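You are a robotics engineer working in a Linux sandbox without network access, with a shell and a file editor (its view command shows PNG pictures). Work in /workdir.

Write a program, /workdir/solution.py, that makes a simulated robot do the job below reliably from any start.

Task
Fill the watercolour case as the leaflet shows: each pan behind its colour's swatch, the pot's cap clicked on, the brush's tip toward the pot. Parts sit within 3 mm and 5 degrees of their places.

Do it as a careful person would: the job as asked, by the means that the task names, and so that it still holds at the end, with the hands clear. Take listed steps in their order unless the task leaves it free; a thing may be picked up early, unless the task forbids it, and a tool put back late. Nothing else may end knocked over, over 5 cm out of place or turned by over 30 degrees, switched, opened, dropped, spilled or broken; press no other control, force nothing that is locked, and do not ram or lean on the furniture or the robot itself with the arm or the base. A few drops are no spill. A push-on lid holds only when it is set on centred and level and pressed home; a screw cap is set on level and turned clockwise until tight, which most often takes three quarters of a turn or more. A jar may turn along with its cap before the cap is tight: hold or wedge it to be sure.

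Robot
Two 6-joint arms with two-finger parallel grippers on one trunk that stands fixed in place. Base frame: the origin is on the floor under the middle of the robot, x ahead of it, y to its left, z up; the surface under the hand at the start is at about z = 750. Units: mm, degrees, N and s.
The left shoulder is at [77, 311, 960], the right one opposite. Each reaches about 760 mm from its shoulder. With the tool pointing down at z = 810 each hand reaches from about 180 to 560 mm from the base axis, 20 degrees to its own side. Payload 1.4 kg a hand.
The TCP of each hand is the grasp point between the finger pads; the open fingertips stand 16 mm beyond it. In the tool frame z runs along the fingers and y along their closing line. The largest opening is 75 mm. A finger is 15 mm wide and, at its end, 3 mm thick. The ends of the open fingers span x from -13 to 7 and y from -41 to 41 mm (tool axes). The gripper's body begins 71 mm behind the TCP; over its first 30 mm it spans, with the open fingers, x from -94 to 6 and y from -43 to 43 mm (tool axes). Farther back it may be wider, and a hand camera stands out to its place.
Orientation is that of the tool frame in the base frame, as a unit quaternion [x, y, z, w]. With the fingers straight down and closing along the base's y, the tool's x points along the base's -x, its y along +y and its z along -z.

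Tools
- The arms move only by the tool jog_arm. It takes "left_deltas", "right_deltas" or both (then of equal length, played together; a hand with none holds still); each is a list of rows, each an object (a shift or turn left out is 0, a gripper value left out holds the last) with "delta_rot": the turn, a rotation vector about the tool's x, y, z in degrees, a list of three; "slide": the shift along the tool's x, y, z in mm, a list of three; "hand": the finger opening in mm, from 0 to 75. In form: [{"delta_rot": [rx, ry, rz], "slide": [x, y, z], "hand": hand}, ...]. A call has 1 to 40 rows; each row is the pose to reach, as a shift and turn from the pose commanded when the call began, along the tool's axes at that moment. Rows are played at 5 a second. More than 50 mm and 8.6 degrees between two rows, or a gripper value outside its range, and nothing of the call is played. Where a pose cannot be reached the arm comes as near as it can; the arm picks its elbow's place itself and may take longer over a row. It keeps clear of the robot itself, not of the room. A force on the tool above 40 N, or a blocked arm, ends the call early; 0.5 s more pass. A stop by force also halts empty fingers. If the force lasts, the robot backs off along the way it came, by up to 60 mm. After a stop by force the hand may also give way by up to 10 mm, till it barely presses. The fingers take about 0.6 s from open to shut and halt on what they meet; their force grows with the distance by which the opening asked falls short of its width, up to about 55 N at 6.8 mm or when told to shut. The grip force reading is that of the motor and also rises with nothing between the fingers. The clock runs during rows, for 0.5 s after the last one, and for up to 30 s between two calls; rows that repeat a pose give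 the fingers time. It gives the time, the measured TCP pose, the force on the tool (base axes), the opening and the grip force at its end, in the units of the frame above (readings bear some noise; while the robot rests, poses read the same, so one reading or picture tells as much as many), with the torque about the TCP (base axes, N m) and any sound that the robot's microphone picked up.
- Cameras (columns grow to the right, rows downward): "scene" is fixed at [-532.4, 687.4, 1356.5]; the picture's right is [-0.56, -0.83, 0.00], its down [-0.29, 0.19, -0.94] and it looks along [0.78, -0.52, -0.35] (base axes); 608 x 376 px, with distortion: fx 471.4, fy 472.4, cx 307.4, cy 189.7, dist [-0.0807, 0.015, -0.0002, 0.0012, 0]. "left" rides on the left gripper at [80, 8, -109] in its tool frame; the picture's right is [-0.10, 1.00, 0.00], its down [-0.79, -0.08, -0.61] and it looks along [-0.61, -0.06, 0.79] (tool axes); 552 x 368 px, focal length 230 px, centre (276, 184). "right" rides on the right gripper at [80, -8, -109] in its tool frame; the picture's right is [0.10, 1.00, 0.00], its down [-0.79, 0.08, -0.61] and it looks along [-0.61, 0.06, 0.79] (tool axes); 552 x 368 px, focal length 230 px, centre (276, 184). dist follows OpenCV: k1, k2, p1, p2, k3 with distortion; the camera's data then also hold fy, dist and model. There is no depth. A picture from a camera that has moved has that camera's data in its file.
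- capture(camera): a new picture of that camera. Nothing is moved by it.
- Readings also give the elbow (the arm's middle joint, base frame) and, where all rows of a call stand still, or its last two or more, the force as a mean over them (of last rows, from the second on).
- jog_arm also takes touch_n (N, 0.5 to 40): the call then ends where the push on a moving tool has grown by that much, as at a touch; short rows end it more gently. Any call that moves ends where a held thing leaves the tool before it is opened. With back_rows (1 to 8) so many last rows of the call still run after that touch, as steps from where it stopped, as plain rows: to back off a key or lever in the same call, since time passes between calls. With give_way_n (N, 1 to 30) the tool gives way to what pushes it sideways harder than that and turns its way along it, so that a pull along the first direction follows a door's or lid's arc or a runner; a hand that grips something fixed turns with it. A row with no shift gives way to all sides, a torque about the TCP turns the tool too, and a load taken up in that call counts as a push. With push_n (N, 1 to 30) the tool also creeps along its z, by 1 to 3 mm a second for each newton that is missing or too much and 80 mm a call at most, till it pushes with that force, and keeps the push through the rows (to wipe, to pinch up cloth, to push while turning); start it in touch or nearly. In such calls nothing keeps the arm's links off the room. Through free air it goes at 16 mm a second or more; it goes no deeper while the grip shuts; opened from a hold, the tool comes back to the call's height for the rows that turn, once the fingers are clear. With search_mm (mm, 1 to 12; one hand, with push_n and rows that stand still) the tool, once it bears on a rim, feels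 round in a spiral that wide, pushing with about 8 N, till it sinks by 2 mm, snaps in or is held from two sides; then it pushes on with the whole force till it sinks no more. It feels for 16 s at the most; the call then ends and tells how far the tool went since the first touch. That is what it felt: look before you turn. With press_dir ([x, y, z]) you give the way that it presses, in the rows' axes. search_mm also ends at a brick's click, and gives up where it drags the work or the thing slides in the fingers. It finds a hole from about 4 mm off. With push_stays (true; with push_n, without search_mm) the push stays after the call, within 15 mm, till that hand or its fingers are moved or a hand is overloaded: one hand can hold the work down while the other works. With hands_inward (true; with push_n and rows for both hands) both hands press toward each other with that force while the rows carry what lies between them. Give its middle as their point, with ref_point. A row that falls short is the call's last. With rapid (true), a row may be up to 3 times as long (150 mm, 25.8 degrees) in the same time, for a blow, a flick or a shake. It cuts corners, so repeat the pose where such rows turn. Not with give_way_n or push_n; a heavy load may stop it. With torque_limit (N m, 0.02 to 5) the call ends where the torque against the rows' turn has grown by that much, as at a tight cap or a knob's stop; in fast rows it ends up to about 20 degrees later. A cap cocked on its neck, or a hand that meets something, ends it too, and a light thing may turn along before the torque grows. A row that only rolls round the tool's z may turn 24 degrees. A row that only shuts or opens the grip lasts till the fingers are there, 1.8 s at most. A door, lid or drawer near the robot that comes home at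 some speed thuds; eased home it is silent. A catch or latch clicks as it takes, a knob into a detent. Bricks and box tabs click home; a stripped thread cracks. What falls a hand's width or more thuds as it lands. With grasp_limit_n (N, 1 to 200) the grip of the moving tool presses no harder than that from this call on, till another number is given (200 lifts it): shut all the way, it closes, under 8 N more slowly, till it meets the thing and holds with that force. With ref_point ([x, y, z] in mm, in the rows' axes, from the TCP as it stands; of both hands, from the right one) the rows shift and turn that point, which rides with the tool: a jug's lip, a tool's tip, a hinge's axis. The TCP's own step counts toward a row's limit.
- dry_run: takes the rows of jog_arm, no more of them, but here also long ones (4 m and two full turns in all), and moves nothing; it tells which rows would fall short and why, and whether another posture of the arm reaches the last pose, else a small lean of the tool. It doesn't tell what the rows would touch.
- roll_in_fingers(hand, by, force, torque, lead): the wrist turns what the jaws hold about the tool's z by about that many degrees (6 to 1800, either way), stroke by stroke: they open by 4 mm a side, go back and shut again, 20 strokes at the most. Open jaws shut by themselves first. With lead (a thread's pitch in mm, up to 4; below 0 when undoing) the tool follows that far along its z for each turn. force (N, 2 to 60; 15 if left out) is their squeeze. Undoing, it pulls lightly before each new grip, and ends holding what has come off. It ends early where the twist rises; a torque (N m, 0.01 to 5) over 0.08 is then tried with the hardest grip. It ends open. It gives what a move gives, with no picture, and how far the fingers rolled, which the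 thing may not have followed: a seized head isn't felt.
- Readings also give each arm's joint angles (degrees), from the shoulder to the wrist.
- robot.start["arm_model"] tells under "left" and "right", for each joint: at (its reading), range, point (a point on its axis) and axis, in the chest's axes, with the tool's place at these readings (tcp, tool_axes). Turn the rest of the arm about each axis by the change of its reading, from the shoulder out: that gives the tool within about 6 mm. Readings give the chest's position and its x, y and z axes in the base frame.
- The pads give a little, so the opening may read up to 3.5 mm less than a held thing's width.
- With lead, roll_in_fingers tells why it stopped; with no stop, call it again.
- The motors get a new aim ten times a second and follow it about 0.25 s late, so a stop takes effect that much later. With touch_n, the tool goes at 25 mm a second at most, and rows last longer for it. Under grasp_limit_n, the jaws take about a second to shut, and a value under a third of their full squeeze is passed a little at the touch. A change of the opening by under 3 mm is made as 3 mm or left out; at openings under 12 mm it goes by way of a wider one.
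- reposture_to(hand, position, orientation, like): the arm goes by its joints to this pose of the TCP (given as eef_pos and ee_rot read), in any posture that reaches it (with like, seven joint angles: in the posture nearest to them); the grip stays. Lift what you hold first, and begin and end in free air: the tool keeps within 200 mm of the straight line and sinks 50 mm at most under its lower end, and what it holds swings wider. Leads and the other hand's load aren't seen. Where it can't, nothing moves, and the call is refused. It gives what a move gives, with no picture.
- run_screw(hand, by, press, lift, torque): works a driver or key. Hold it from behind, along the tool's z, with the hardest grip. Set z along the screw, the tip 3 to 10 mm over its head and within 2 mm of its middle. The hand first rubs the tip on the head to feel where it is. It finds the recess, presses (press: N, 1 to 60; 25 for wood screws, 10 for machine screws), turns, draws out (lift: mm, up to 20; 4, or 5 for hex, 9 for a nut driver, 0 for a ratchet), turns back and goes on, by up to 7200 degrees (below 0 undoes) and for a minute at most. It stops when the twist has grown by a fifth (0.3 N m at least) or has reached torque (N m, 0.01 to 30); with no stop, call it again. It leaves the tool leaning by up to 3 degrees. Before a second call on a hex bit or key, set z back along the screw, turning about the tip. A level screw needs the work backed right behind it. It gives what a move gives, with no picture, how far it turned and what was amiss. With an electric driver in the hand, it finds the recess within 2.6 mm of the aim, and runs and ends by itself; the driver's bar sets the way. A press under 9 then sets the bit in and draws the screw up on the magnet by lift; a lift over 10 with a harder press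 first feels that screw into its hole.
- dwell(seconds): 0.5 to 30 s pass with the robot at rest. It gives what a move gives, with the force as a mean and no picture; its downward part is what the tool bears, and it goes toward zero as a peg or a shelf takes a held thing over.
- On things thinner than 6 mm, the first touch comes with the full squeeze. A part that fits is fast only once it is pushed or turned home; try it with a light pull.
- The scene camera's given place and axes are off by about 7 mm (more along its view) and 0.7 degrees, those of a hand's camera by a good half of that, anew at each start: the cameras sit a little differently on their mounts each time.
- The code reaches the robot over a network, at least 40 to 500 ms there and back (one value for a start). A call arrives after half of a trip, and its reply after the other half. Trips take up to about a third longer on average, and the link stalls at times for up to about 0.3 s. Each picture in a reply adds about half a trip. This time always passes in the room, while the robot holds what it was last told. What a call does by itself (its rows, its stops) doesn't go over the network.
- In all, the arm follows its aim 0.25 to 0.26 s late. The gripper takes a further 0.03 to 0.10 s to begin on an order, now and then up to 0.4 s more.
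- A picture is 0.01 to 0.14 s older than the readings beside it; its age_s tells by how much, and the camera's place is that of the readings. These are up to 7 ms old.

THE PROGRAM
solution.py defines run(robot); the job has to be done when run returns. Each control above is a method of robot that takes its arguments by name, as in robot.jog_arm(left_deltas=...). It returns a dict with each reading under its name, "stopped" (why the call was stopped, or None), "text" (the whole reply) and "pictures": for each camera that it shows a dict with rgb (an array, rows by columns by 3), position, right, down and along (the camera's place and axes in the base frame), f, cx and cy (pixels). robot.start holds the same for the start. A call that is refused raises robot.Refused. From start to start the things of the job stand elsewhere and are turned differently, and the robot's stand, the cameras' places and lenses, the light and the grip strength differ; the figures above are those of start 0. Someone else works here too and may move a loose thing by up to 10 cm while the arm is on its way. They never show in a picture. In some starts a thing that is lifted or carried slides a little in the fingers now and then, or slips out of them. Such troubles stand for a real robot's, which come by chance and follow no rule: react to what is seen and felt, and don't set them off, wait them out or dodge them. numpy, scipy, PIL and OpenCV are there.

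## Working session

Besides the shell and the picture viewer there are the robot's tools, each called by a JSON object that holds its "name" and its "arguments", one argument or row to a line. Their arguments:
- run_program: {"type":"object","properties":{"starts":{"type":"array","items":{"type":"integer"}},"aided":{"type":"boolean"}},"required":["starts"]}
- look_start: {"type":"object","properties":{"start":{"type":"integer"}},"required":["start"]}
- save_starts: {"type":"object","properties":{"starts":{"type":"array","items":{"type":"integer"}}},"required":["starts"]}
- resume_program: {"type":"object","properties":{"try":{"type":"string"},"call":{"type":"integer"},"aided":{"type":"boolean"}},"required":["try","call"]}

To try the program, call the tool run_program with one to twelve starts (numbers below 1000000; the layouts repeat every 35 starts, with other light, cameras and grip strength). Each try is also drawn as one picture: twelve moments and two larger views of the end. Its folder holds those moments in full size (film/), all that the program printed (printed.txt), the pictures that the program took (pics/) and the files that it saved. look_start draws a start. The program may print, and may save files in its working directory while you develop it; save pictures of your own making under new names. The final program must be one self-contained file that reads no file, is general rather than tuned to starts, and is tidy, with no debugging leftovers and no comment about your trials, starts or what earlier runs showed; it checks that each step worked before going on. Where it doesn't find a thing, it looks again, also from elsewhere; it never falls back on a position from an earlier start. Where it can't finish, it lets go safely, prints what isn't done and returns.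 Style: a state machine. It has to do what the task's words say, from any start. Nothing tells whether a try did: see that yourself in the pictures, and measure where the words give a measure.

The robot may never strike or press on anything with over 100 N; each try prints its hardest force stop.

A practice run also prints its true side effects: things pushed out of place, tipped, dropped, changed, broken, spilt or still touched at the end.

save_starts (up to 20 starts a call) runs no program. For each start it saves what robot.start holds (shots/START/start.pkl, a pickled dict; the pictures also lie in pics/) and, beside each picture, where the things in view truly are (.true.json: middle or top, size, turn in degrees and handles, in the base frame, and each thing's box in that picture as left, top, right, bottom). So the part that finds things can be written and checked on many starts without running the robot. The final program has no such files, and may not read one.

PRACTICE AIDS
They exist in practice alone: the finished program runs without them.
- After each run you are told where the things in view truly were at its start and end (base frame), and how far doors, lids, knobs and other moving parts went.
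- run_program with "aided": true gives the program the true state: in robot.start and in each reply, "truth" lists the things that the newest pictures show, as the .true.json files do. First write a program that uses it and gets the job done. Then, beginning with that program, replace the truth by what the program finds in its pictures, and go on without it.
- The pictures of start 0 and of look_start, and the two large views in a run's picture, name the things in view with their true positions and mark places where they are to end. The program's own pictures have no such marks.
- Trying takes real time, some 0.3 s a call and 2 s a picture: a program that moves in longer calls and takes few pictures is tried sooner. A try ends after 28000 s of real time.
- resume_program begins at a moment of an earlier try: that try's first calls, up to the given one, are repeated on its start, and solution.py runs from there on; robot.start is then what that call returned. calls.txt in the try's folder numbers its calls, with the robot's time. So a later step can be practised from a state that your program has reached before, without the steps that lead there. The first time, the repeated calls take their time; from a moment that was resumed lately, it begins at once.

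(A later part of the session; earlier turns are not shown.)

```bash
cd /workdir; cat src/e_world.py
```

```text
# ---------------------------------------------------------------- what is known of the scene

Place = namedtuple("Place", "name shape seat")
PLACES = [Place(name + " pan", PANS[name], pose(SWATCHES[name] + POCKET_FROM_SWATCH)) for name in PAINTS] + [
    Place("water pot", POT, pose(RING)),
    Place("pot cap", CAP, pose(RING + Z * 36)),
    Place("brush", BRUSH, pose(BRUSH_SEAT, rotation(Z * -90)))]
PAN_PLACES, (POT_PLACE, CAP_PLACE, BRUSH_PLACE) = PLACES[:-3], PLACES[-3:]

# How far a part may be from a guess of its pose, if it lies ...
LYING = (10, 10, 0.6, 0.3, 0.3, 10)       # on a known level
ABOUT_LYING = (10, 10, 2, 1, 1, 10)       # the same, seen from a pose that is less well known
SEATED = (2, 2, 0.3, 0.3, 0.3, 3)         # in its place
UPRIGHT = (10, 10, 10, 0.5, 0.5, 10)      # on any level
ASKEW = (5, 5, 5, 12, 12, 10)             # anyhow
TUMBLED = (10, 10, 0.6, 0.3, 0.3, 10)     # on its side or its top, at a known height (along the world's axes)
IN_HAND = (1, 0.5, 1.2, 1, 1.2, 1)        # between the fingers (y along their closing line, z up)
SLIPPED = (1, 0.7, 6, 1.5, 10, 1.5)       # the same, after a slip
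TUMBLED_TILT = 35
TABLE_GLOW = np.array([1, 0.85, 0.65])    # the tint of the light on an upright face


class Thing:
    def __init__(self, shape, T):
        self.shape, self.pose = shape, T
        self.place = None                 # where it is seated
        self.sightings, self.colours = 0, []

    def is_like(self, shape):
        return type(self.shape) is type(shape)

    @property
    def tumbled(self):
        return self.is_like(PAN) and tilt(self.pose) > TUMBLED_TILT


def paint_colour(view, T):
    """A pan's paint as a share of its white rim's brightness; None if no even paint shows."""
    grid = apply(T, list(itertools.product(np.linspace(-14, 14, 9), np.linspace(-8, 8, 5), [PAN.face])))
    grid = grid[view.shows(grid, view.hand(), 0)]
    if len(grid) < 10:
        return None
    paint = view.sample(view.project(grid)[None])[0]
    across = [(x, side * y, PAN.face)
              for x in np.linspace(-16, 16, 9) for side in (1, -1) for y in np.linspace(11.5, 14, 6)]
    rim = view.sample(view.project(apply(T, across)).reshape(-1, 6, 2)).max(axis=1)
    white = np.percentile(rim.mean(axis=1), 70)
    middle = np.median(paint, axis=0)
    even = np.percentile(np.abs(paint - middle).max(axis=1), 90) < 0.15 * white
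    return middle / white if even else None


def colour_costs(colours):
    """How badly a pan's colour samples go with each paint. Glare adds white to a sample."""
    paints, costs = np.array(list(PAINTS.values())) / 225, []
    for colour in colours:
        glare = np.linspace(0, 0.8, 17)[:, None, None]
        misses = colour - (paints + glare * (1 - paints))
        brightness = misses.mean(axis=2)
        hue = np.square(misses - brightness[..., None]).sum(axis=2)
        costs.append(np.log1p((hue / 0.06 ** 2 + (brightness / 0.12) ** 2 + 4 * glare[..., 0]).min(axis=0) / 2))
    return np.mean(costs, axis=0)


def painted(view, shape, T):
    """The shape, for a pan in the paint that shows at that pose; None if there is no such paint."""
    if not isinstance(shape, Pan):
        return shape
    colour = paint_colour(view, T)
    return None if colour is None else PAN_PLACES[colour_costs([colour]).argmin()].shape


def tumbled_colour(views, shape, T):
    """The paint of a pan at a pose; None if the pictures do not bear out which way it faces.
    Paint that does not face up is taken to be the shape's, until the pan is turned over."""
    rise, view = max(((unit(apply(inverse(T), view.camera[:3, 3]) - PAN.middle)[2], view) for view in views),
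                     key=lambda option: abs(option[0]))
    colour, paint = paint_colour(view, T if rise > 0 else T @ PAN.overturned), 1 - shape.off_paint / WHITE
    if colour is None or abs(rise) < 0.2:
        return None
    white = colour.min() > 0.75
    if abs(90 - tilt(T)) < 90 - TUMBLED_TILT:
        lights = np.array([level * TABLE_GLOW ** share for level in np.linspace(0.5, 1.1, 7) for share in (0, 0.5, 1)])
        white = np.linalg.norm(lights - colour, axis=1).min() < np.linalg.norm(lights * paint - colour, axis=1).min()
    if white == (rise > 0):
        return None
    return colour if tilt(T) < TUMBLED_TILT else paint


class World:
    def __init__(self):
        self.case = self.ground = None
        self.things = []
        self.stands = []
        self.held, self.hold = None, None     # the part in the fingers, and its pose in the tool's frame

    def height(self, level):
        return self.case[2, 3] + level

    def over_case(self, T, margin=0):
        x, y, _ = apply(inverse(self.case), T[:3, 3])
        return abs(x) < CASE_X + margin and abs(y) < CASE_Y + margin

    def seated(self, place):
        return next((thing for thing in self.things if thing.place is place), None)

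    def parts(self, skip=None):
        return [(thing.pose, thing.shape.solid) for thing in self.things if thing not in (skip, self.held)]

    def obstacles(self, skip=None):
        return ([(self.ground, solid) for solid in GROUND] + self.stands + self.parts(skip)
                + [(self.case, solid) for solid in [CASE_FLOOR] + CASE_FRAME + CASE_FITTINGS])

    def screens(self, thing):
        """What may hide a part in the case from a camera."""
        return lambda view: view.hand() + self.parts(thing) + [(self.case, solid) for solid in CASE_FITTINGS]

    def spare_poses(self, thing, place):
        """Free spots for a part on the table before the mat, where both arms reach."""
        front = min(apply(self.ground, X * MAT_FRONT)[0], apply(self.case, CASE_FLOOR.corners)[:, 0].min() - 30)
        level = self.height(TABLE + thing.shape.lies_at[0])
        poses = [pose((front - back, y, level), place.seat[:3, :3])
                 for back in (32, 75) for y in (0, 70, -70, 140, -140)]
        return [T for T in poses if all(solid.clearance(apply(inverse(P) @ T, thing.shape.solid.skin)).min() > 22
                                        for P, solid in self.parts(thing))]

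    def clearance(self, tool, opening, skip):
        points = apply(tool, hand_points(opening))
        points = points[points[:, 2] < self.height(70)]
        return min(solid.clearance(apply(inverse(T), points)).min(initial=50) for T, solid in self.obstacles(skip))

    def headroom(self, tool):
        """By how much the hand and its load have to rise to pass over all things."""
        if self.case is None:
            return 0
        points, rise = apply(tool, hand_points(45)), 0
        if self.held:
            points = np.vstack([points, apply(tool @ self.hold, self.held.shape.solid.skin)])
        for T, solid in self.obstacles():
            local, top = apply(inverse(T), points)[:, :2], apply(T, solid.corners)[:, 2].max()
            low, high = solid.corners[:, :2].min(axis=0) - 10, solid.corners[:, :2].max(axis=0) + 10
            rise = (top + 6 - points[((local > low) & (local < high)).all(axis=1), 2]).max(initial=rise)
        return rise

    # ---- the case

    def fit_case(self, view, guess, slack):
        shift = guess @ inverse(guess if self.case is None else self.case)
        pans = [place for place in PAN_PLACES if self.seated(place)]
        screens = [(guess, solid) for solid in CASE_FRAME + CASE_FITTINGS]
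        screens += [(shift @ T, solid) for T, solid in self.parts()]
        if self.held:
            screens.append((view.tool @ self.hold, self.held.shape.solid))

        def edges(view, eye):
            return np.vstack([case_edges(eye)] + [moved(seat, pan.top_edges(apply(inverse(seat), eye), 3, 0.5))
                                                  for _, pan, seat in pans])

        return fit([view], edges, guess, slack, 12, (5, 4, 3, 2, 1.5), view.tool, lambda view: view.hand() + screens)

    def track_case(self, view):
        """Fits the case near where it is expected."""
        results = []
        for depth, roll in ((0, 0), (3, 0), (-3, 0), (0, 1), (0, -1)):
            nudge = view.camera @ twist((0, 0, depth, 0, 0, roll)) @ inverse(view.camera)
            results.append(self.fit_case(view, nudge @ self.case, (2.5, 2.5, 2.5, 0.6, 0.6, 0.6)))
            if not 0 < results[-1].quality < 0.8:
                break
        return max(results, key=lambda result: result.quality)

    def seek_case(self, view):
        """Fits the case wherever its colours show, be they swatches or seated pans."""
        guess = guess_case(view)
        if guess is None or tilt(guess) > 15:
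            return None
        results = [self.fit_case(view, guess @ pose(shift), (30, 30, 30, 5, 5, 5))
                   for shift in (np.zeros(3), -POCKET_FROM_SWATCH - PAN.height * Z)]
        return max(results, key=lambda result: result.quality)

    def anchor(self, arm, view):
        """Corrects the view's and the arm's pose by the case; tells whether enough of it shows."""
        def sound(result):
            return result and result.quality > (0.78 if beside and result.support < 0.3 else 0.66)

        beside = self.case is None or not self.over_case(view.tool, 15)
        result = self.track_case(view) if arm.practised else None
        if not sound(result):
            result = self.seek_case(view)
            if not sound(result) or result.support < 0.2:
                return False
            if self.case is None:
                self.case = self.ground = levelled(result.pose)
            elif arm.practised and (np.abs(gap(self.case, result.pose))[[0, 1, 5]] > (8, 8, 2.5)).any():
                if result.quality < 0.78 or result.support < 0.3:
                    return False
                self.shift_case(levelled(result.pose, self.height(0)))
        elif result.support < (0.04 if self.held else 0.1):
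            return False
        view.tool = self.case @ inverse(result.pose) @ view.tool
        arm.sighted(view.tool, exact=result.support > 0.3)
        return True

    def shift_case(self, case):
        for thing in self.things:
            if thing.place:
                thing.pose = case @ inverse(self.case) @ thing.pose
        self.case = case

    # ---- the parts

    def nearest_level(self, shape, T):
        """The height at which a loose part would lie, on the mat or the table."""
        heights = [self.height(level + lift) for level in (MAT, TABLE) for lift in shape.lies_at]
        return min(heights, key=lambda height: abs(height - T[2, 3]))

    def settle(self, view, shape, guess, search=0):
        """Fits a loose part: on the mat or the table if its size agrees with that, else anyhow."""
        def screens(view):
            return view.hand() + [(self.case, solid) for solid in CASE_FITTINGS if self.over_case(guess)]

        free = locate([view], shape, guess, UPRIGHT, search, screens=screens)
        if free.quality < 0.3:
            return free
        askew = locate([view], shape, free.pose, ASKEW, screens=screens)
        if self.over_case(free.pose, 5):
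            return askew
        height, face = self.nearest_level(shape, free.pose), view.project(apply(free.pose, Z * shape.face))
        start = levelled(pose(view.on_plane(face[None], height + shape.face)[0], free.pose[:3, :3]), height)
        level = locate([view], shape, start, LYING if view.anchored else ABOUT_LYING, reaches=(3, 2, 1.5))
        return likelier(shape, level, askew, 0.1)

    def candidates(self, view, kind, levels, anywhere):
        """Fits of a kind of part to the patches in a picture, each with the part's shape."""
        seeds = [(painted(view, kind, seed), seed) for level in levels
                 for outline in outlines(view, kind, self.height(level + kind.face))
                 if distance(outline, view.camera) < 380 and (anywhere or not self.over_case(outline))
                 for seed in kind.seeds(outline)]
        return [(shape, self.settle(view, shape, seed)) for shape, seed in seeds if shape]

    def notice(self, view):
        """Takes in the parts that a picture shows standing upright beside the case."""
        for kind in (PAN, POT, CAP, BRUSH):
            level, taken = MAT + kind.lies_at[-1], []
            for shape, result in sorted(self.candidates(view, kind, [level], False), key=lambda c: -c[1].support):
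                T = result.pose
                if (result.quality > shape.least_quality and result.support > 0.6 and tilt(T) < 3
                        and T[2, 3] < self.height(level + 4) and all(distance(T, other) > 18 for other in taken)):
                    taken.append(T)
                    self.record(view, shape, levelled(T, self.nearest_level(shape, T)))

    def record(self, view, shape, T):
        colours = [paint_colour(view, T)] if isinstance(shape, Pan) else []
        if colours and colours[0] is None:
            return
        thing = next((t for t in self.things if t.is_like(shape) and distance(t.pose, T) < 18), None)
        if thing is None:
            thing = Thing(shape, T)
            self.things.append(thing)
        if not thing.place:
            thing.pose = alike(shape, T, thing.pose)
            thing.sightings += 1
            thing.colours += colours
        if shape is BRUSH and T[2, 3] > self.height(MAT + 12) and not self.stands:
            self.stands = [(T, solid) for solid in BRUSH.stands]

    def has_room(self, T, overlap):
        """Whether a pan might lie at that pose."""
        points = apply(T, np.vstack([PAN.solid.corners, PAN.middle]))
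        solids = [(self.ground, solid) for solid in GROUND] + [(self.case, CASE_FLOOR)] + self.parts()
        return (points[:, 2].min() < self.height(30)
                and all(solid.clearance(apply(inverse(P), points)).min() > -overlap for P, solid in solids))

    def discover(self, views, shape):
        """Takes in parts of a shape however and wherever they lie, if two pictures agree on them."""
        is_pan = isinstance(shape, Pan)
        if is_pan:
            seeds = [T for T in tumbled_poses(*views) if self.has_room(T, 7)]
        else:
            seeds = [result.pose for view in views for _, result in self.candidates(view, shape, (0, 20), True)]
        edges = shape.tumbled_edges if is_pan else shape.edges
        results = [fit(views, edges, T, ASKEW, reaches=(6, 4, 3, 2, 2), screens=self.screens(None)) for T in seeds]
        for result in sorted(results, key=lambda result: -result.score):
            if result.quality < 0.65 or result.support < 1.2:
                continue
            thing = Thing(shape, result.pose)
            if not is_pan:
                return self.things.append(thing)
            thing.colours = [tumbled_colour(views, shape, result.pose)]
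            if thing.colours[0] is not None and self.has_room(result.pose, 3):
                self.things.append(thing)

    def thing_for(self, place):
        """The loose part that belongs in a place, if it is known."""
        loose = [thing for thing in self.things if thing.is_like(place.shape) and not thing.place]
        if not isinstance(place.shape, Pan) or not loose:
            return max(loose, key=lambda thing: thing.sightings, default=None)
        empty = [k for k, other in enumerate(PAN_PLACES) if not self.seated(other)]
        costs = np.transpose([colour_costs(thing.colours)[empty] for thing in loose])
        _, choices = linear_sum_assignment(np.c_[costs, np.full((len(empty),) * 2, 2.0)])
        choice = choices[[PAN_PLACES[k].name for k in empty].index(place.name)]
        return loose[choice] if choice < len(loose) else None
```

```bash
cd /workdir; cat src/f_job.py
```

```text
# ---------------------------------------------------------------- the job

class State(enum.Enum):
    SURVEY = enum.auto()      # calibrate the arms, find the case and the parts
    CHOOSE = enum.auto()      # take up the leaflet's next step
    SEARCH = enum.auto()      # look for a part whose place is not known
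    PLAN = enum.auto()        # choose arm, grip and destination
    PICK = enum.auto()
    SET_ASIDE = enum.auto()   # lay the part on the table, for another grip or the other arm
    PUT = enum.auto()         # steer the part into its place
    CHECK = enum.auto()       # see that it sits there
    PRESS = enum.auto()       # click the cap on
    REVIEW = enum.auto()      # see that all parts still sit in their places
    RECOVER = enum.auto()
    FINISH = enum.auto()
    DONE = enum.auto()


Plan = namedtuple("Plan", "cost arm grip opening pick_stance put_stance spare")

HOVER = 27                    # height of a carried part above the case's floor
BACK_OFF = pose(-Z * 45)
MOST_LEAN, MOST_HEEL_DOWN = 49, 31
ROOMY, TIGHT = 0.5, -1.5      # least room between the hand and other things
MOST_TRIES, MOST_TROUBLES, MOST_REVIEWS = 16, 12, 3


def within(miss, limits):
    return (np.abs(miss) < limits).all()


class Job:
    def __init__(self, robot):
        self.arms = [Arm(robot, "left"), Arm(robot, "right")]
        self.world = World()
        self.place = self.thing = self.way = self.first_hold = self.slipped_hold = None
        self.last_seen, self.blocked, self.clicked = {}, [], False
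        self.tries, self.troubles, self.reviews = Counter(), 0, 0

    def run(self):
        state = State.SURVEY
        while state is not State.DONE:
            state = self.step(state)
        missing = [place.name for place in PLACES if not self.world.seated(place)]
        print("Not done: " + ", ".join(missing) if missing else "The case is filled.")

    def step(self, state):
        try:
            return getattr(self, state.name.lower())()
        except (Trouble, ValueError, cv2.error) as trouble:
            print(f"{state.name.lower()}: {trouble}")
            self.troubles += 1
            if state is State.FINISH:
                return State.DONE
            return State.RECOVER if self.troubles < MOST_TROUBLES else State.FINISH

    # ---- looking and moving

    def look(self):
        view = self.arm.capture()
        view.anchored = self.world.anchor(self.arm, view)
        return view

    def travel(self, T, opening=None):
        held = self.world.held
        self.arm.travel(T, self.world.headroom, 25 if held else 45, None if held else opening)

    def park(self):
        arm = self.arm
        if not arm.parked:
            self.travel(pose(arm.points[0] * (X + Y) + (230, arm.side * 90, 950)) @ leaning(0))
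            arm.parked = True

    def use(self, arm):
        if arm is not self.arm:
            self.park()
            self.arm = arm

    def nearest_arm(self, point):
        return min(self.arms, key=lambda arm: np.linalg.norm(arm.points[1] - point))

    def aim(self, point, away, bearing):
        """Points the hand at a spot, from that far and about that way. Tells whether it could."""
        for swing, pitch in sorted(itertools.product((0, -20, 20, -40, 40), (10, 18, 26, 34, 42)),
                                   key=lambda option: abs(option[0]) + option[1]):
            T = pose(point) @ turn(Z * (bearing + swing)) @ leaning(pitch) @ pose(-Z * away)
            if self.arm.solve(T)[1] > 3:
                self.travel(T, 75)
                return True
        return False

    def find_case(self):
        """Looks about until the case shows, and gives that view."""
        arm = self.arm
        spots = [(x, arm.side * y, 760) for x, y in ((500, 20), (480, 180), (400, 0), (580, 120), (460, -120))]
        for spot in ([] if self.world.case is None else [self.world.case[:3, 3]]) + spots:
            if self.aim(spot, 160, -arm.side * 15):
                if not arm.measured:
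                    arm.measure_mount()
                view = self.look() if arm.measured else None
                if view and view.anchored:
                    return view
        return None

    # ---- finding things

    def survey(self):
        for arm in self.arms:
            self.use(arm)
            view = self.find_case()
            if not view:
                print("the case is not to be seen")
                return State.FINISH
            arm.cast = arm.cast * colour_cast(view, self.world.case)
            for x, y, away, bearing in ((-30, 60, 110, -45), (-20, 90, 100, 10), (-45, 240, 150, -35),
                                        (-40, 270, 130, 35), (70, 250, 120, 0)):
                if self.aim(apply(self.world.case, (x, arm.side * y, 0)), away, arm.side * bearing):
                    view = self.look()
                    if view.anchored or arm.practised:
                        self.world.notice(view)
        return State.CHOOSE

    def choose(self):
        world, self.troubles = self.world, 0
        for place in PLACES:
            ready = place is not CAP_PLACE or world.seated(POT_PLACE) and not self.clicked
            if ready and not world.seated(place) and self.tries[place.name] < MOST_TRIES:
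                self.place, self.thing = place, world.thing_for(place)
                self.tries[place.name] += 1
                if not self.thing:
                    return State.SEARCH
                self.thing.shape = place.shape
                return State.PLAN
        return State.REVIEW

    def lose(self, T):
        """Forgets the part, which is to be sought around a pose."""
        self.last_seen[self.place.name] = T[:3, 3] * (X + Y) + Z * self.world.height(0)
        self.world.things.remove(self.thing)

    def search(self):
        world, name = self.world, self.place.name
        spots = [apply(world.case, (x, y, 0)) for y in (300, 150, 0, -150, -300) for x in (-110, 60)]
        if name in self.last_seen:
            last = self.last_seen[name]
            spots = [last, last] + sorted(spots, key=lambda spot: np.linalg.norm(spot - last))
        for count, spot in enumerate(spots, self.tries[name]):
            self.use(self.nearest_arm(spot))
            views = []
            for bearing in (-25, 25):
                if self.aim(spot, 125, self.arm.side * (bearing - 12 * (count % 3))):
                    views.append(self.look())
                    world.notice(views[-1])
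                    if world.thing_for(self.place):
                        return State.CHOOSE
            if len(views) == 2 and distance(views[0].camera, views[1].camera) > 30:
                world.discover(views, self.place.shape)
                if world.thing_for(self.place):
                    return State.CHOOSE
        self.tries[name] += 3
        return State.CHOOSE

    # ---- planning

    def destination(self):
        """The part's pose in its place."""
        world = self.world
        if self.place is CAP_PLACE:
            return raised(levelled(world.seated(POT_PLACE).pose, world.height(0)), self.place.seat[2, 3])
        return world.case @ self.place.seat

    def stance(self, arm, T, grip, opening, least_room=TIGHT):
        """The cost and the turn of the part at pose T with which an arm best has that grip on it."""
        options, rise = [], max(15, self.world.height(HOVER) - T[2, 3])
        for stance in self.thing.shape.symmetries:
            tool = T @ stance @ grip.pose
            lean, heel_down = 180 - tilt(tool), np.arcsin(tool[2, 0]) / RAD
            if lean > MOST_LEAN or heel_down > MOST_HEEL_DOWN or any(
                    within(gap(tool, failed), (8, 8, 8, 16, 16, 16)) for failed in self.blocked):
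                continue
            spare = arm.solve(tool)[1]
            if spare > 2:
                spare = min(spare, arm.solve(raised(tool, rise))[1], arm.solve(tool @ BACK_OFF)[1])
            if spare > 2:
                room = self.world.clearance(tool, opening, self.thing)
                if room > least_room:
                    options.append((max(0, 9 - spare) / 4 + max(0, 3 - room) / 2 + lean / 60, stance))
        return min(options, key=lambda option: option[0], default=None)

    def best_plan(self, grips, source, spare, least_room):
        """The best way to take the part from a pose to its place, or to a spare spot."""
        plans = []
        for grip, arm in itertools.product(sorted(grips, key=lambda grip: grip.cost), self.arms):
            if any(plan.cost < grip.cost for plan in plans):
                break
            put = self.stance(arm, self.destination() if spare is None else spare, grip, grip.width)
            for play in (14, 8, 3) if put else ():
                pick = self.stance(arm, source, grip, grip.width + play, least_room)
                if pick:
                    cost = grip.cost + pick[0] + put[0] + (14 - play) / 8
                    plans.append(Plan(cost, arm, grip, grip.width + play, pick[1], put[1], spare))
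        return min(plans, key=lambda plan: plan.cost, default=None)

    def plans(self, least_room):
        """Ways to go on with the part, the best first: straight to its place, by a spare spot, or by turning it."""
        thing, spares = self.thing, self.world.spare_poses(self.thing, self.place)
        if not thing.tumbled:
            fitting = [grip for grip in thing.shape.grips() if grip.width == thing.shape.width]
            yield self.best_plan(fitting, thing.pose, None, least_room)
            for spare in spares[:4]:
                if self.best_plan(fitting, spare, None, least_room):
                    yield self.best_plan(thing.shape.grips(), thing.pose, spare, least_room)
        if thing.is_like(PAN) and tilt(thing.pose) > 8:
            grips = [grip for grip in PAN.turning_grips()
                     if any(self.stance(arm, thing.pose, grip, grip.width + 3, least_room) for arm in self.arms)]
            for T in PAN.turning_poses():
                for spare in spares[:2] + spares[-1:] if tilt(T) < tilt(thing.pose) + 10 else ():
                    yield self.best_plan(grips, thing.pose, raised(spare @ T, -underside(PAN, T)), least_room)

    def plan(self):
        self.way = next((plan for room in (ROOMY, TIGHT) for plan in self.plans(room) if plan), None)
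        if self.way:
            return State.PICK
        print(f"no way to take the {self.place.name}")
        self.blocked.clear()
        self.lose(self.thing.pose)
        self.tries[self.place.name] += 2
        return State.CHOOSE

    # ---- picking

    def grasp_pose(self):
        return self.thing.pose @ self.way.pick_stance @ self.way.grip.pose

    def relocate(self, view):
        """Measures the part where it was last seen. Tells whether it is still there."""
        thing = self.thing
        for search in (12, 24):
            if thing.tumbled:
                pivot = pose(apply(thing.pose, PAN.middle))
                result = best_fit(fit([view], PAN.box_edges, thing.pose, TUMBLED, reach, pivot=pivot)
                                  for reach in (0, search))
            else:
                result = self.world.settle(view, thing.shape, thing.pose, search)
            if result.quality > (0.45 if thing.tumbled or thing.shape is BRUSH else 0.6) and result.support > 0.3:
                thing.pose = result.pose
                return True
        return False

    def pick(self):
        thing, plan, world = self.thing, self.way, self.world
        self.use(plan.arm)
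        arm = self.arm
        self.travel(self.grasp_pose() @ BACK_OFF, max(plan.opening, 50))
        view = self.look()
        world.notice(view)
        if not self.relocate(view):
            self.lose(thing.pose)
            return State.CHOOSE
        if (world.thing_for(self.place) is not thing or arm.solve(self.grasp_pose())[1] < 0
                or world.clearance(self.grasp_pose(), plan.opening, thing) < -3):
            return State.CHOOSE
        arm.move(self.grasp_pose() @ pose(-Z * 16), 20, plan.opening)
        failure = self.grasp()
        if failure:
            self.lose(thing.pose)
            raise Trouble(failure)
        world.held, world.hold = thing, inverse(arm.tool) @ thing.pose @ plan.pick_stance
        world.hold[1, 3] = 0
        self.first_hold, self.slipped_hold, arm.heard_snap = world.hold, world.hold, False
        self.blocked.clear()
        if not thing.tumbled:
            self.measure_hold(self.look())
        arm.lift(max(15, world.height(HOVER) - underside(thing.shape, thing.pose)))
        return State.PUT if plan.spare is None else State.SET_ASIDE

    def grasp(self):
        """Brings the fingers round the part by sight and shuts them. Tells what went wrong, if anything."""
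        arm = self.arm
        for gain in (1, 0.7, 0.7, 0):
            if not self.relocate(self.look()):
                return "the part has gone"
            miss = untwist(inverse(arm.tool) @ self.grasp_pose())
            if not gain or within(miss, (2, 1.5, 1.5, 2, 3, 2)):
                break
            arm.move(arm.tool @ twist(gain * miss))
        if miss[2] > 2.8:
            self.blocked.append(self.grasp_pose())
            return "something is in the fingers' way"
        arm.shut(self.thing.shape.squeeze)
        return None if self.grips() else "the fingers did not close on the part"

    def grips(self):
        return abs(self.arm.opening - self.way.grip.width + 1) < 4

    def measure_hold(self, view):
        """Measures how the part sits in the fingers, in which it may slide and swing."""
        def attempt(hold, swing, slack, search):
            guess = pinch @ turn(Y * swing) @ inverse(pinch) @ view.tool @ hold
            return locate([view], shape, guess, slack, search=search, reaches=(6, 4, 3, 2, 2)[not search:],
                          pivot=pinch, screens=screens)

        shape, (up_x, _, up_z) = self.thing.shape, view.tool[2, :3]
        pinch = view.tool @ pose(FINGERTIP - 4 * Z, rotation(Y * np.arctan2(up_x, up_z) / RAD))
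        screens = View.hand if shape is BRUSH else lambda view: []
        best, latest = (attempt(hold, 0, IN_HAND, 0) for hold in (self.first_hold, self.slipped_hold))
        rough = best_fit(attempt(self.slipped_hold, swing, SLIPPED, 16) for swing in (0, 7, -7, 16, -16))
        slipped = best_fit([rough] + [attempt(inverse(view.tool) @ rough.pose, swing, SLIPPED, 0) for swing in (4, -4)])
        if latest.score > best.score + 0.04:
            best = latest
        if slipped.score > best.score + 0.07:
            best, self.slipped_hold = slipped, inverse(view.tool) @ slipped.pose
        if best.quality < 0.5:
            raise Trouble("the part does not show between the fingers")
        self.world.hold = inverse(view.tool) @ best.pose

    # ---- putting

    def let_go(self):
        arm, world = self.arm, self.world
        self.thing.pose = arm.tool @ world.hold @ inverse(self.way.put_stance)
        world.held = None
        arm.open(arm.opening + (3.2 if self.thing.is_like(PAN) else 7))
        arm.lift(18, 6)
        arm.move(arm.tool @ pose(-Z * 20), 20, max(50, self.way.grip.width + 20))

    def set_aside(self):
        arm, world, thing, plan = self.arm, self.world, self.thing, self.way
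        spots = [] if plan.spare is None else [plan.spare]
        for spot in spots + world.spare_poses(thing, self.place) + [thing.pose]:
            put = self.stance(arm, spot, plan.grip, plan.grip.width)
            if put:
                break
        self.way = plan._replace(put_stance=put[1] if put else plan.pick_stance)
        tool = spot @ self.way.put_stance @ plan.grip.pose
        sag = underside(thing.shape, spot) - underside(thing.shape, alike(thing.shape, tool @ world.hold, spot))
        tool, turned = raised(tool, sag - 0.5), thing.tumbled or thing.is_like(PAN) and tilt(spot) > 8
        self.travel(raised(tool, 25))
        self.look()
        arm.move(tool, 6)
        self.let_go()
        if turned:
            thing.pose = PAN.at_rest(spot)
        if not thing.tumbled and (turned or not self.relocate(self.look())):
            self.lose(thing.pose)
        return State.CHOOSE

    def miss(self, goal):
        """How the held part is seen to be off a pose."""
        view = self.look()
        if not view.anchored:
            raise Trouble("the case is not where it was")
        self.measure_hold(view)
        return gap(goal, self.arm.tool @ self.world.hold)

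    def steer(self, goal):
        """Brings the held part to a pose in free air, by sight."""
        target, tolerance = goal, np.array([0.7, 0.7, 2.4, 2, 2, 1.2])
        for _ in range(5):
            self.arm.move(target @ inverse(self.world.hold), 8)
            miss = self.miss(goal)
            if within(miss, tolerance):
                return
            target = nudged(goal, miss * np.where(np.abs(miss) < tolerance / 2, 1, 0.3))

    def lower(self, aim, goal):
        """Lowers the held part for as long as it sinks. Gives how it is then off its place, None if it is in."""
        shape, height = self.thing.shape, np.inf
        for _ in range(3):
            self.arm.move(raised(aim, 0.8) @ inverse(self.world.hold), 5)
            miss = self.miss(goal)
            if within(miss, (2.5, 2.5, 0.65 * shape.rim, 4, 4, 3)) or shape is CAP and self.arm.heard_snap:
                return None
            if miss[2] > height - 1 or np.hypot(*miss[3:5]) > 3:
                break
            height = miss[2]
        return miss

    def put(self):
        world, shape = self.world, self.thing.shape
        goal, case = self.destination() @ self.way.put_stance, world.case
        above = raised(goal, max(shape.rim + 10, world.height(HOVER) - goal[2, 3]))
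        self.travel(above @ inverse(world.hold))
        self.miss(above)
        if world.case is not case:
            return State.RECOVER
        aim = goal
        for _ in range(3):
            if not self.holds_as_planned():
                raise Trouble("the part has slipped in the fingers")
            self.steer(raised(aim, shape.rim + 3))
            miss = self.lower(aim, goal)
            if miss is None:
                self.let_go()
                return State.PRESS if shape is CAP else State.CHECK
            # The side that has caught stands higher. A cap has to go toward it, other parts away from it.
            high_side = np.cross(Z, miss[3:]) / max(np.hypot(*miss[3:5]), 4)
            aim = pose(high_side * (0.5 if shape is CAP else -1)) @ aim
        raise Trouble("the part does not go in")

    def holds_as_planned(self):
        return within(untwist(self.way.grip.pose @ self.world.hold), (12, 5, 7, 8, 15, 8))

    def sits(self, thing, place, views):
        """Measures a part as if it sat in its place, and as if it lay askew. Tells whether it sits there."""
        def attempt(guess, slack):
            return locate(views, thing.shape, guess, slack, search=8, screens=self.world.screens(thing))

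        seat = alike(thing.shape, self.world.case @ place.seat, thing.pose)
        guesses = [thing.pose] + [raised(seat, 2.5) @ turn(7 * axis) for axis in (X, -X, Y, -Y)]
        best = likelier(thing.shape, attempt(seat, SEATED), best_fit(attempt(T, ASKEW) for T in guesses), 0.06)
        if best.quality < 0.6 or best.support < 0.25:
            return False
        thing.pose = best.pose
        leeway = (4.2 if place is BRUSH_PLACE else 2.6, 2.6, 2.6)     # the brush has play between its stops
        return np.linalg.norm(departure(thing.shape, best.pose, seat) @ seat[:3, :3] / leeway, axis=1).max() < 1

    def confirm(self, thing, place, views):
        """Tells whether a part sits in its place, looking from more sides if it does not seem to."""
        views = [view for view in views if view.anchored]
        if views and self.sits(thing, place, views):
            return True
        spot, views = apply(self.world.case, place.seat[:3, 3]), []
        self.use(self.nearest_arm(spot))
        for bearing in (-30, 15):
            if self.aim(spot, 80, self.arm.side * bearing):
                views = [view for view in views + [self.look()] if view.anchored]
                if views and self.sits(thing, place, views):
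                    return True
        return False

    def check(self):
        if self.confirm(self.thing, self.place, [] if self.place is BRUSH_PLACE else [self.look()]):
            self.thing.place = self.place
        return State.CHOOSE

    def press(self):
        arm, cap = self.arm, self.thing
        if not self.relocate(self.look()) and not arm.heard_snap:
            return State.CHOOSE
        miss = gap(self.destination(), alike(CAP, cap.pose, self.destination()))
        if not arm.heard_snap and within(miss, (3, 3, 4.5, 6, 6, 180)):
            top = pose(apply(self.destination(), Z * (CAP.height + 2)))
            tools = (top @ turn(Z * yaw) @ leaning(pitch) @ pose((-FINGER_FRONT, 0, -FINGERTIP[2]))
                     for pitch in range(6, 40, 2) for yaw in (0, 15, -15, 30, -30, 45, -45))
            tool = next((T for T in tools if min(arm.solve(T)[1], arm.solve(raised(T, 20))[1]) > 3), None)
            if tool is None:
                raise Trouble("the cap is out of reach")
            self.travel(raised(tool, 20), 0)
            self.look()
            arm.move(raised(tool, 3))
            for force in (8, 14, 20, 25, 30, 38):
                arm.push_down(force)
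                if arm.heard_snap or np.hypot(*gap(tool, arm.tool)[:2]) > 7:
                    break
            arm.lift(30)
            arm.move(arm.tool @ pose(-Z * 20), 20, 60)
        self.clicked = arm.heard_snap
        return State.CHECK if self.clicked else State.CHOOSE

    # ---- ending

    def review(self):
        world, views = self.world, []
        for arm in sorted(self.arms, key=lambda arm: arm is not self.arm):
            self.use(arm)
            if self.aim(apply(world.case, (15, arm.side * 50, 0)), 120, -arm.side * 10):
                views.append(self.look())
        hidden = POT_PLACE if world.seated(CAP_PLACE) else None
        amiss = [thing for thing in world.things
                 if thing.place and thing.place is not hidden and not self.confirm(thing, thing.place, views)]
        for thing in amiss:
            thing.place = None
        self.reviews += 1
        return State.CHOOSE if amiss and self.reviews < MOST_REVIEWS else State.FINISH

    def recover(self):
        arm, world = self.arm, self.world
        if world.held and not self.grips():
            self.lose(arm.tool @ world.hold)
            world.held = None
        if not world.held and arm.gripping:
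            arm.open(min(75, arm.opening + 4))
        arm.lift(30)
        if not all(arm.measured for arm in self.arms):
            return State.SURVEY
        if not world.held:
            return State.CHOOSE
        self.tries[self.place.name] += 1
        if self.way.spare is None and self.holds_as_planned() and self.tries[self.place.name] % 3 and self.find_case():
            put = self.stance(arm, self.destination(), self.way.grip, self.way.grip.width)
            if put:
                self.way = self.way._replace(put_stance=put[1])
                return State.PUT
        return State.SET_ASIDE

    def finish(self):
        if self.world.held:
            self.set_aside()
        self.park()
        return State.DONE


def run(robot):
    Job(robot).run()
```

```bash
cd /workdir; cat src/z_dev.py; cat lib.py pic.py s.sh ed.py; ls runs | tail -30
```

```text
# ======================= development only =======================
import pickle, sys, time, traceback
np.set_printoptions(precision=2, suppress=True, linewidth=220)
_print = print; LOGF = []
def print(*a, **k):
    import io; b = io.StringIO(); _print(*a, file=b); LOGF.append(b.getvalue())
    if OPT.get('replay'): _print(*a)
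class Rec:
    def __init__(s, r): s.r, s.start, s.log, s.n, s.clock = r, r.start, [], 0, 0; s.Refused = r.Refused
    def jog_arm(s, **k):
        o = s.r.jog_arm(**k); s.n += 1; s.clock = o.get('clock')
        s.log.append(('jog', k, {a: b for a, b in o.items() if a != 'pictures'}))
        ex = [l for l in o['text'].split('\n') if l and not l.startswith(('stops so far', 'left_', 'right_', 'clock', 'chest', 'left joints', 'right joints'))]
        if ex or o['stopped']: print(' ! #%d t=%s' % (s.n, o['clock']), ex)
        return o
    def capture(s, **k):
        o = s.r.capture(**k); s.n += 1; p = dict(o['pictures'][k['camera']]); p['rgb'] = cv2.imencode('.png', p['rgb'])[1]
        s.log.append(('cap', k, dict(pic=p, truth=o.get('truth')))); s.truth = o.get('truth')
        return o
R_ = None; FITS = []; OPT = {}
def C_(j, T): return untwist(inverse(j.world.case) @ T) if j.world.case is not None else untwist(T)
def wrap(cls, name, after):
    f = getattr(cls, name)
    def g(self, *a, **k):
        o = f(self, *a, **k); after(self, o, *a, **k); return o
    setattr(cls, name, g)
_fit = fit
def fit(views, edges_from, guess, *a, **k):
    o = _fit(views, edges_from, guess, *a, **k); FITS.append((R_.n, edges_from, o)); return o
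_step = Job.step
def step(self, state):
    t = time.process_time()
    if state.name not in ('CHOOSE', 'PLAN'): print('==', state.name, self.place and self.place.name, '#%d' % R_.n, 't', R_.clock)
    o = _step(self, state)
    if state.name == 'SURVEY':
        for a in self.arms: print(a.name, 'err', a.error, 'n', len(a.sightings), 'mount', untwist(inverse(camera_mount(a.side)) @ a.mount))
        for p in PLACES:
            th = self.world.thing_for(p); print('  ', p.name, th and '%s n%d c%.2f' % (C_(self, th.pose)[[0, 1, 2, 5]].round(1), th.sightings, th.is_like(PAN) and colour_costs(th.colours)[PLACES.index(p)]))
        print('   things', len(self.world.things))
        if OPT.get('survey'): return State.DONE
    if state.name == 'PLAN' and self.way:
        w = self.way; print('== PLAN', self.place.name, w.arm.name, 'cost %.1f' % w.cost, 'pitch %.0f' % (180 - tilt(w.grip.pose)), 'open', w.opening, '' if w.spare is None else 'SPARE t%.0f>%.0f w%d' % (tilt(self.thing.pose), tilt(w.spare), w.grip.width), *([w.grip.pose[0, 3].round(), untwist(w.pick_stance)[3], untwist(w.put_stance)[3]] if self.place is BRUSH_PLACE else []), 'cpu %.1f' % (time.process_time() - t))
    return o
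Job.step = step
_anchor = World.anchor
def anchor(self, arm, view):
    t = view.tool; n = len(FITS); c = self.case; o = _anchor(self, arm, view); f = max((f[2] for f in FITS[n:]), key=lambda f: f.quality, default=None)
    view.n = R_.n; view.note = '#%d %s' % (R_.n, ('A%.1f q%.2f s%.2f' % (distance(t, view.tool), f.quality, f.support) if o else 'none' + (' q%.2f s%.2f' % (f.quality, f.support) if f else '')))
    if c is not None and c is not self.case: print(' ! case shifted', gap(c, self.case))
    if OPT.get('state') in ('survey', 'search', 'recover', 'review'): print('  ', view.note)
    OPT['view'] = view; return o
World.anchor = anchor
_s2 = Job.step
def step2(self, state): OPT['state'] = state.name.lower(); return _s2(self, state)
Job.step = step2
wrap(Arm, 'measure_mount', lambda s, o: print('   mount q%.2f' % FITS[-1][2].quality))
_settle = World.settle
def settle(self, *a, **k):
    n = len(FITS); o = _settle(self, *a, **k); OPT['free'] = FITS[n][2]; return o
World.settle = settle
def V_(a, n=1): return '[' + ' '.join('%.*f' % (n, x + 0) for x in np.round(a, n)) + ']'
def E_(s, T, name):
    """estimate minus truth, case frame"""
    tr = R_.truth or []; key = {'brush': 'mop brush'}.get(name, name.replace(' pan', ' paint pan'))
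    c = [x for x in tr if 'case' in x['name']]; t = [x for x in tr if x['name'] == key]
    if c: OPT['tc'] = c[0]
    if not t or 'tc' not in OPT: return ''
    c, t = OPT['tc'], t[0]; C = pose((*c['centre'][:2], 768.6), rotation(Z * (c['yaw'] + 90)))
    return 'err' + V_(apply(inverse(s.world.case) @ T, Z * (0 if name == 'brush' else t['size'][2] / 2)) - apply(inverse(C), t['centre'])) + (' TILT%d' % t['tilt'] if t['tilt'] > 1 else '')
def F_(T):
    f = next((f[2] for f in FITS[::-1][:20] if distance(f[2].pose, T) < 1e-6), FITS[-1][2]); return 'q%.2f/%.2f' % (f.quality, f.score)
wrap(Job, 'relocate', lambda s, o, v: print('  ', v.note, 'reloc' if o else 'RELOC FAILED', V_(C_(s, s.thing.pose)[[0, 1, 2, 5]]), 't%.0f' % tilt(s.thing.pose), F_(s.thing.pose), 'fz%.1f' % C_(s, OPT['free'].pose)[2], *(['miss', V_(untwist(inverse(s.arm.tool) @ s.grasp_pose())[:3])] if OPT['state'] == 'pick' else []), E_(s, s.thing.pose, s.place.name)))
wrap(Job, 'measure_hold', lambda s, o, v: print('  ', v.note, 'SLIP' if np.allclose(s.slipped_hold, s.world.hold) else 'hold', V_(untwist(inverse(s.way.grip.pose @ s.world.hold))[[0, 2, 4]]), F_(v.tool @ s.world.hold), *(['at', V_(gap(s.destination() @ s.way.put_stance, v.tool @ s.world.hold))] if OPT['state'] == 'put' else ['w', s.arm.opening]), E_(s, v.tool @ s.world.hold, s.place.name)))
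def sits_(s, o, th, p, vs):
    if not (o and OPT['state'] == 'review'): print('  ', vs[-1].note, 'sits' if o else 'SITS NOT', p.name, V_(untwist(inverse(s.world.case @ p.seat) @ alike(th.shape, th.pose, s.world.case @ p.seat))), F_(th.pose), 'seated %.2f' % max(f[2].score for f in FITS[-12:-10]), 'askew %.2f' % max(f[2].score for f in FITS[-10:]), E_(s, th.pose, p.name))
wrap(Job, 'sits', sits_)
wrap(Arm, 'push_down', lambda s, o, f: print('   push', f, V_(s.tool[:3, 3]), 'lean %.0f' % (180 - tilt(s.tool)), R_.log[-1][2][s.name + '_force']))
def run(robot):
    global R_
    R_ = Rec(robot); job = None
    try:
        job = OPT['job'] = Job(R_)
        for p in PLACES:
            if OPT.get('only') and not any(k in p.name for k in OPT['only']): job.tries[p.name] = 99
        job.run()
    except Exception: print(traceback.format_exc()); _print(traceback.format_exc()[-600:])
    finally:
        print('calls', R_.n, 'pics', sum(l[0] == 'cap' for l in R_.log), 'cpu %.0f' % time.process_time(), 'troubles', job.troubles)
        if not OPT.get('replay'):
            pickle.dump((robot.start, R_.log), open('rec.pkl', 'wb')); pickle.dump(VIEWS, open('views.pkl', 'wb')); open('log.txt', 'w').write(''.join(LOGF)); _print(LOGF[-2][:150] + LOGF[-1], end='')
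VIEWS = []
_look = Job.look
def look(self):
    v = _look(self); w = self.world
    VIEWS.append(dict(n=R_.n, tool=v.tool, mount=v.mount, opening=v.opening, state=OPT['state'], place=self.place and self.place.name, hold=w.hold if w.held else None, case=w.case, anchored=v.anchored,
                      thing=self.thing and self.thing.pose, things=[(next((k for k in PANS if PANS[k] is t.shape), type(t.shape).__name__), t.pose, t.place and t.place.name) for t in w.things], stands=[T for T, _ in w.stands]))
    return v
Job.look = look
def search_(s, o):
    key = {'brush': 'mop brush'}.get(s.place.name, s.place.name.replace(' pan', ' paint pan')); t = s.world.thing_for(s.place)
    tr = next((x for l in R_.log[::-1][:30] if l[0] == 'cap' for x in l[2]['truth'] or [] if x['name'] == key), None)
    print(' ! searched', s.place.name, t and V_(C_(s, t.pose), 0), 'true', tr and (tr['centre'], tr['yaw'], tr['tilt']), t and E_(s, t.pose, s.place.name))
wrap(Job, 'search', search_)
# test scene: some pans are first set down gently on their side, end or top
_plans = Job.plans
def plans(self, least_room):
    todo = OPT.get('lay', {}).get(self.place.name.split()[0])
    if todo:
        roll, th = np.array(todo[0], float), self.thing
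        grips = [g for g in PAN.turning_grips() if any(self.stance(a, th.pose, g, g.width + 3, least_room) for a in self.arms)]
        for spare in self.world.spare_poses(th, self.place):
            for sign in (1, -1):
                T = turn(Z * (90 * (roll[1] == 0) + OPT.get('yaw', 20))) @ turn(sign * roll)
                w = self.best_plan(grips, th.pose, raised(spare @ T, -underside(PAN, T)), least_room)
                if w: todo.pop(0); print(' ! LAYING', self.place.name, roll); OPT['forget'] = not todo; yield w; return
        todo.clear(); print(' ! cannot lay')
    yield from _plans(self, least_room)
Job.plans = plans
def forget_(s, o):
    if OPT.pop('forget', 0) and s.thing in s.world.things: s.lose(s.thing.pose); s.tries[s.place.name] = 1
wrap(Job, 'set_aside', forget_)
# exec this: current src + load(run) -> {n: View with .d}, draw(), sheet()
import os,sys,pickle,time,glob
exec(''.join(open('/workdir/src/'+f).read() for f in sorted(os.listdir('/workdir/src')) if f.endswith('.py') and f[0]!='z'))
np.set_printoptions(precision=2,suppress=True,linewidth=220)
SH=dict(Pan=PAN,Pot=POT,Cap=CAP,Brush=BRUSH,**PANS)
def load(run,keep=lambda d:True):
    start,LOG=pickle.load(open(f'/workdir/runs/{run}/rec.pkl','rb')); out={}
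    casts={}
    for d in pickle.load(open(f'/workdir/runs/{run}/views.pkl','rb')):
        cam=LOG[d['n']-1][1]['camera']; first=d['anchored'] and cam not in casts
        if not keep(d) and not first: continue
        p=dict(LOG[d['n']-1][2]['pic']); p['rgb']=cv2.imdecode(p['rgb'],1)
        if first:
            v=View(p,np.ones(3),d['tool'],d['mount'],d['opening']); casts[cam]=colour_cast(v,d['case']); v.run=run; v.d=d; v.truth=LOG[d['n']-1][2]['truth']; true_pose(v,'brush')
        if not keep(d): continue
        v=View(p,casts.get(cam,np.ones(3)),d['tool'],d['mount'],d['opening']); v.rgb=p['rgb']; v.cam=cam; v.d=d; v.run=run; v.n=d['n']; v.truth=LOG[d['n']-1][2]['truth']; v.anchored=d['anchored']; out[d['n']]=v
    return out
def world_of(v):
    w=World(); w.case=w.ground=v.d['case']
    for k,T,p in v.d['things']:
        t=Thing(SH[k],T); t.place=next((q for q in PLACES if q.name==p),None); w.things.append(t); t.shape=t.place.shape if t.place else t.shape
        if v.d['hold'] is not None and np.allclose(T,v.d['thing']): w.held,w.hold=t,v.d['hold']
    return w
def draw(v,items,crop=(190,70,370,250),sc=2.8,screens=lambda v:[],label=''):
    im=cv2.resize(np.ascontiguousarray(v.rgb[:,:,::-1]),None,fx=sc,fy=sc,interpolation=cv2.INTER_CUBIC)
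    for T,ef in items:
        E=moved(T,ef(v,apply(inverse(T),v.camera[:3,3]))); E=E[v.shows(E[:,:3],screens(v))]
        if not len(E): continue
        n,t,s=v.match(E,1.5); uv=v.project(E[:,:3]); ok=(s>0)&(np.abs(((uv-t)*n).sum(1))<0.7)
        for q,g,e in zip(uv,ok,E): cv2.circle(im,tuple(np.round(((q+0.5)*sc-0.5)*4).astype(int)),4,(0,200,0) if g else (0,0,255) if e[13] else (255,0,0),-1,cv2.LINE_AA,2)
    x0,y0=[int(a*sc) for a in crop[:2]]; im=im[y0:y0+round((crop[3]-crop[1])*sc),x0:x0+round((crop[2]-crop[0])*sc)].copy(); cv2.putText(im,'%s %d %s'%(v.run[9:],v.n,label),(5,22),0,0.6,(0,0,255),2); return im
def sheet(ims,nc=3):
    ims=list(ims)
    while len(ims)%nc: ims.append(ims[0]*0)
    cv2.imwrite('/workdir/tmp/a.png',np.vstack([np.hstack(ims[i:i+nc]) for i in range(0,len(ims),nc)]))
def true_pose(v,name):
    """True pose in the world frame of the view (None if not listed or tilted)."""
    key={'brush':'mop brush'}.get(name,name.replace(' pan',' paint pan'))
    t=[x for x in v.truth or [] if x['name']==key]; c=[x for x in v.truth or [] if 'case' in x['name']]
    if c: CASES[v.run]=c[0]
    if not t or t[0]['tilt']>2 or v.run not in CASES: return None
    c,t=CASES[v.run],t[0]; C=pose((*c['centre'][:2],768.6),rotation(Z*(c['yaw']+90)))
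    h=0 if name=='brush' else t['size'][2]/2
    return v.d['case']@inverse(C)@pose(np.array(t['centre'])-Z*h,rotation(Z*(t['yaw']+90)))
CASES={}
# pic.py run n1 n2 ... : raw pictures by call number; env CROP, SC, NC
import sys,os,pickle,cv2,numpy as np
start,LOG=pickle.load(open(f'/workdir/runs/{sys.argv[1]}/rec.pkl','rb')); ims=[]; sc=float(os.environ.get('SC',1))
for n in map(int,sys.argv[2:]):
    while LOG[n-1][0]!='cap': n+=1
    im=np.ascontiguousarray(cv2.imdecode(LOG[n-1][2]['pic']['rgb'],1)[:,:,::-1])
    if os.environ.get('CROP'): x0,y0,x1,y1=map(int,os.environ['CROP'].split(',')); im=im[y0:y1,x0:x1]
    im=cv2.resize(im,None,fx=sc,fy=sc,interpolation=cv2.INTER_CUBIC); cv2.putText(im,str(n),(5,22),0,0.7,(0,0,255),2); ims.append(im)
nc=min(len(ims),int(os.environ.get('NC',3)))
while len(ims)%nc: ims.append(ims[0]*0)
cv2.imwrite('/workdir/tmp/a.png',np.vstack([np.hstack(ims[i:i+nc]) for i in range(0,len(ims),nc)]))
#!/bin/sh
# s.sh RUN : anomalies only
for d in runs/$1*; do echo "#### $d"; grep -n "^ ! \|^[a-z_]*: \|SITS NOT\|FAILED\|SEARCH\|^no way\|Traceback\|Error" $d/log.txt | grep -v "heard: snap'\]" | cut -c1-190 | sed 's/; the commanded pose is now the measured one//'; done
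def sub(p,old,new):
    s=open(p).read(); assert s.count(old)==1,(p,old,s.count(old)); open(p,'w').write(s.replace(old,new))
def between(p,a,b,new):
    s=open(p).read(); i=s.index(a); j=s.index(b,i); open(p,'w').write(s[:i]+new+s[j:])
A,B,C,D,E,F,G=('/workdir/src/'+n+'.py' for n in 'a_geometry b_vision c_models d_arm e_world f_job z_dev'.split())
017_start83
018_start84
018_start85
019_start85
019_start86
020_start85
021_start106
021_start107
021_start109
021_start112
021_start122
021_start127
022_start103
022_start106
022_start107
022_start112
022_start17
022_start31
022_start78
022_start79
023_start106
023_start112
023_start78
023_start79
024_start106
024_start112
024_start130
024_start138
024_start141
024_start144
```

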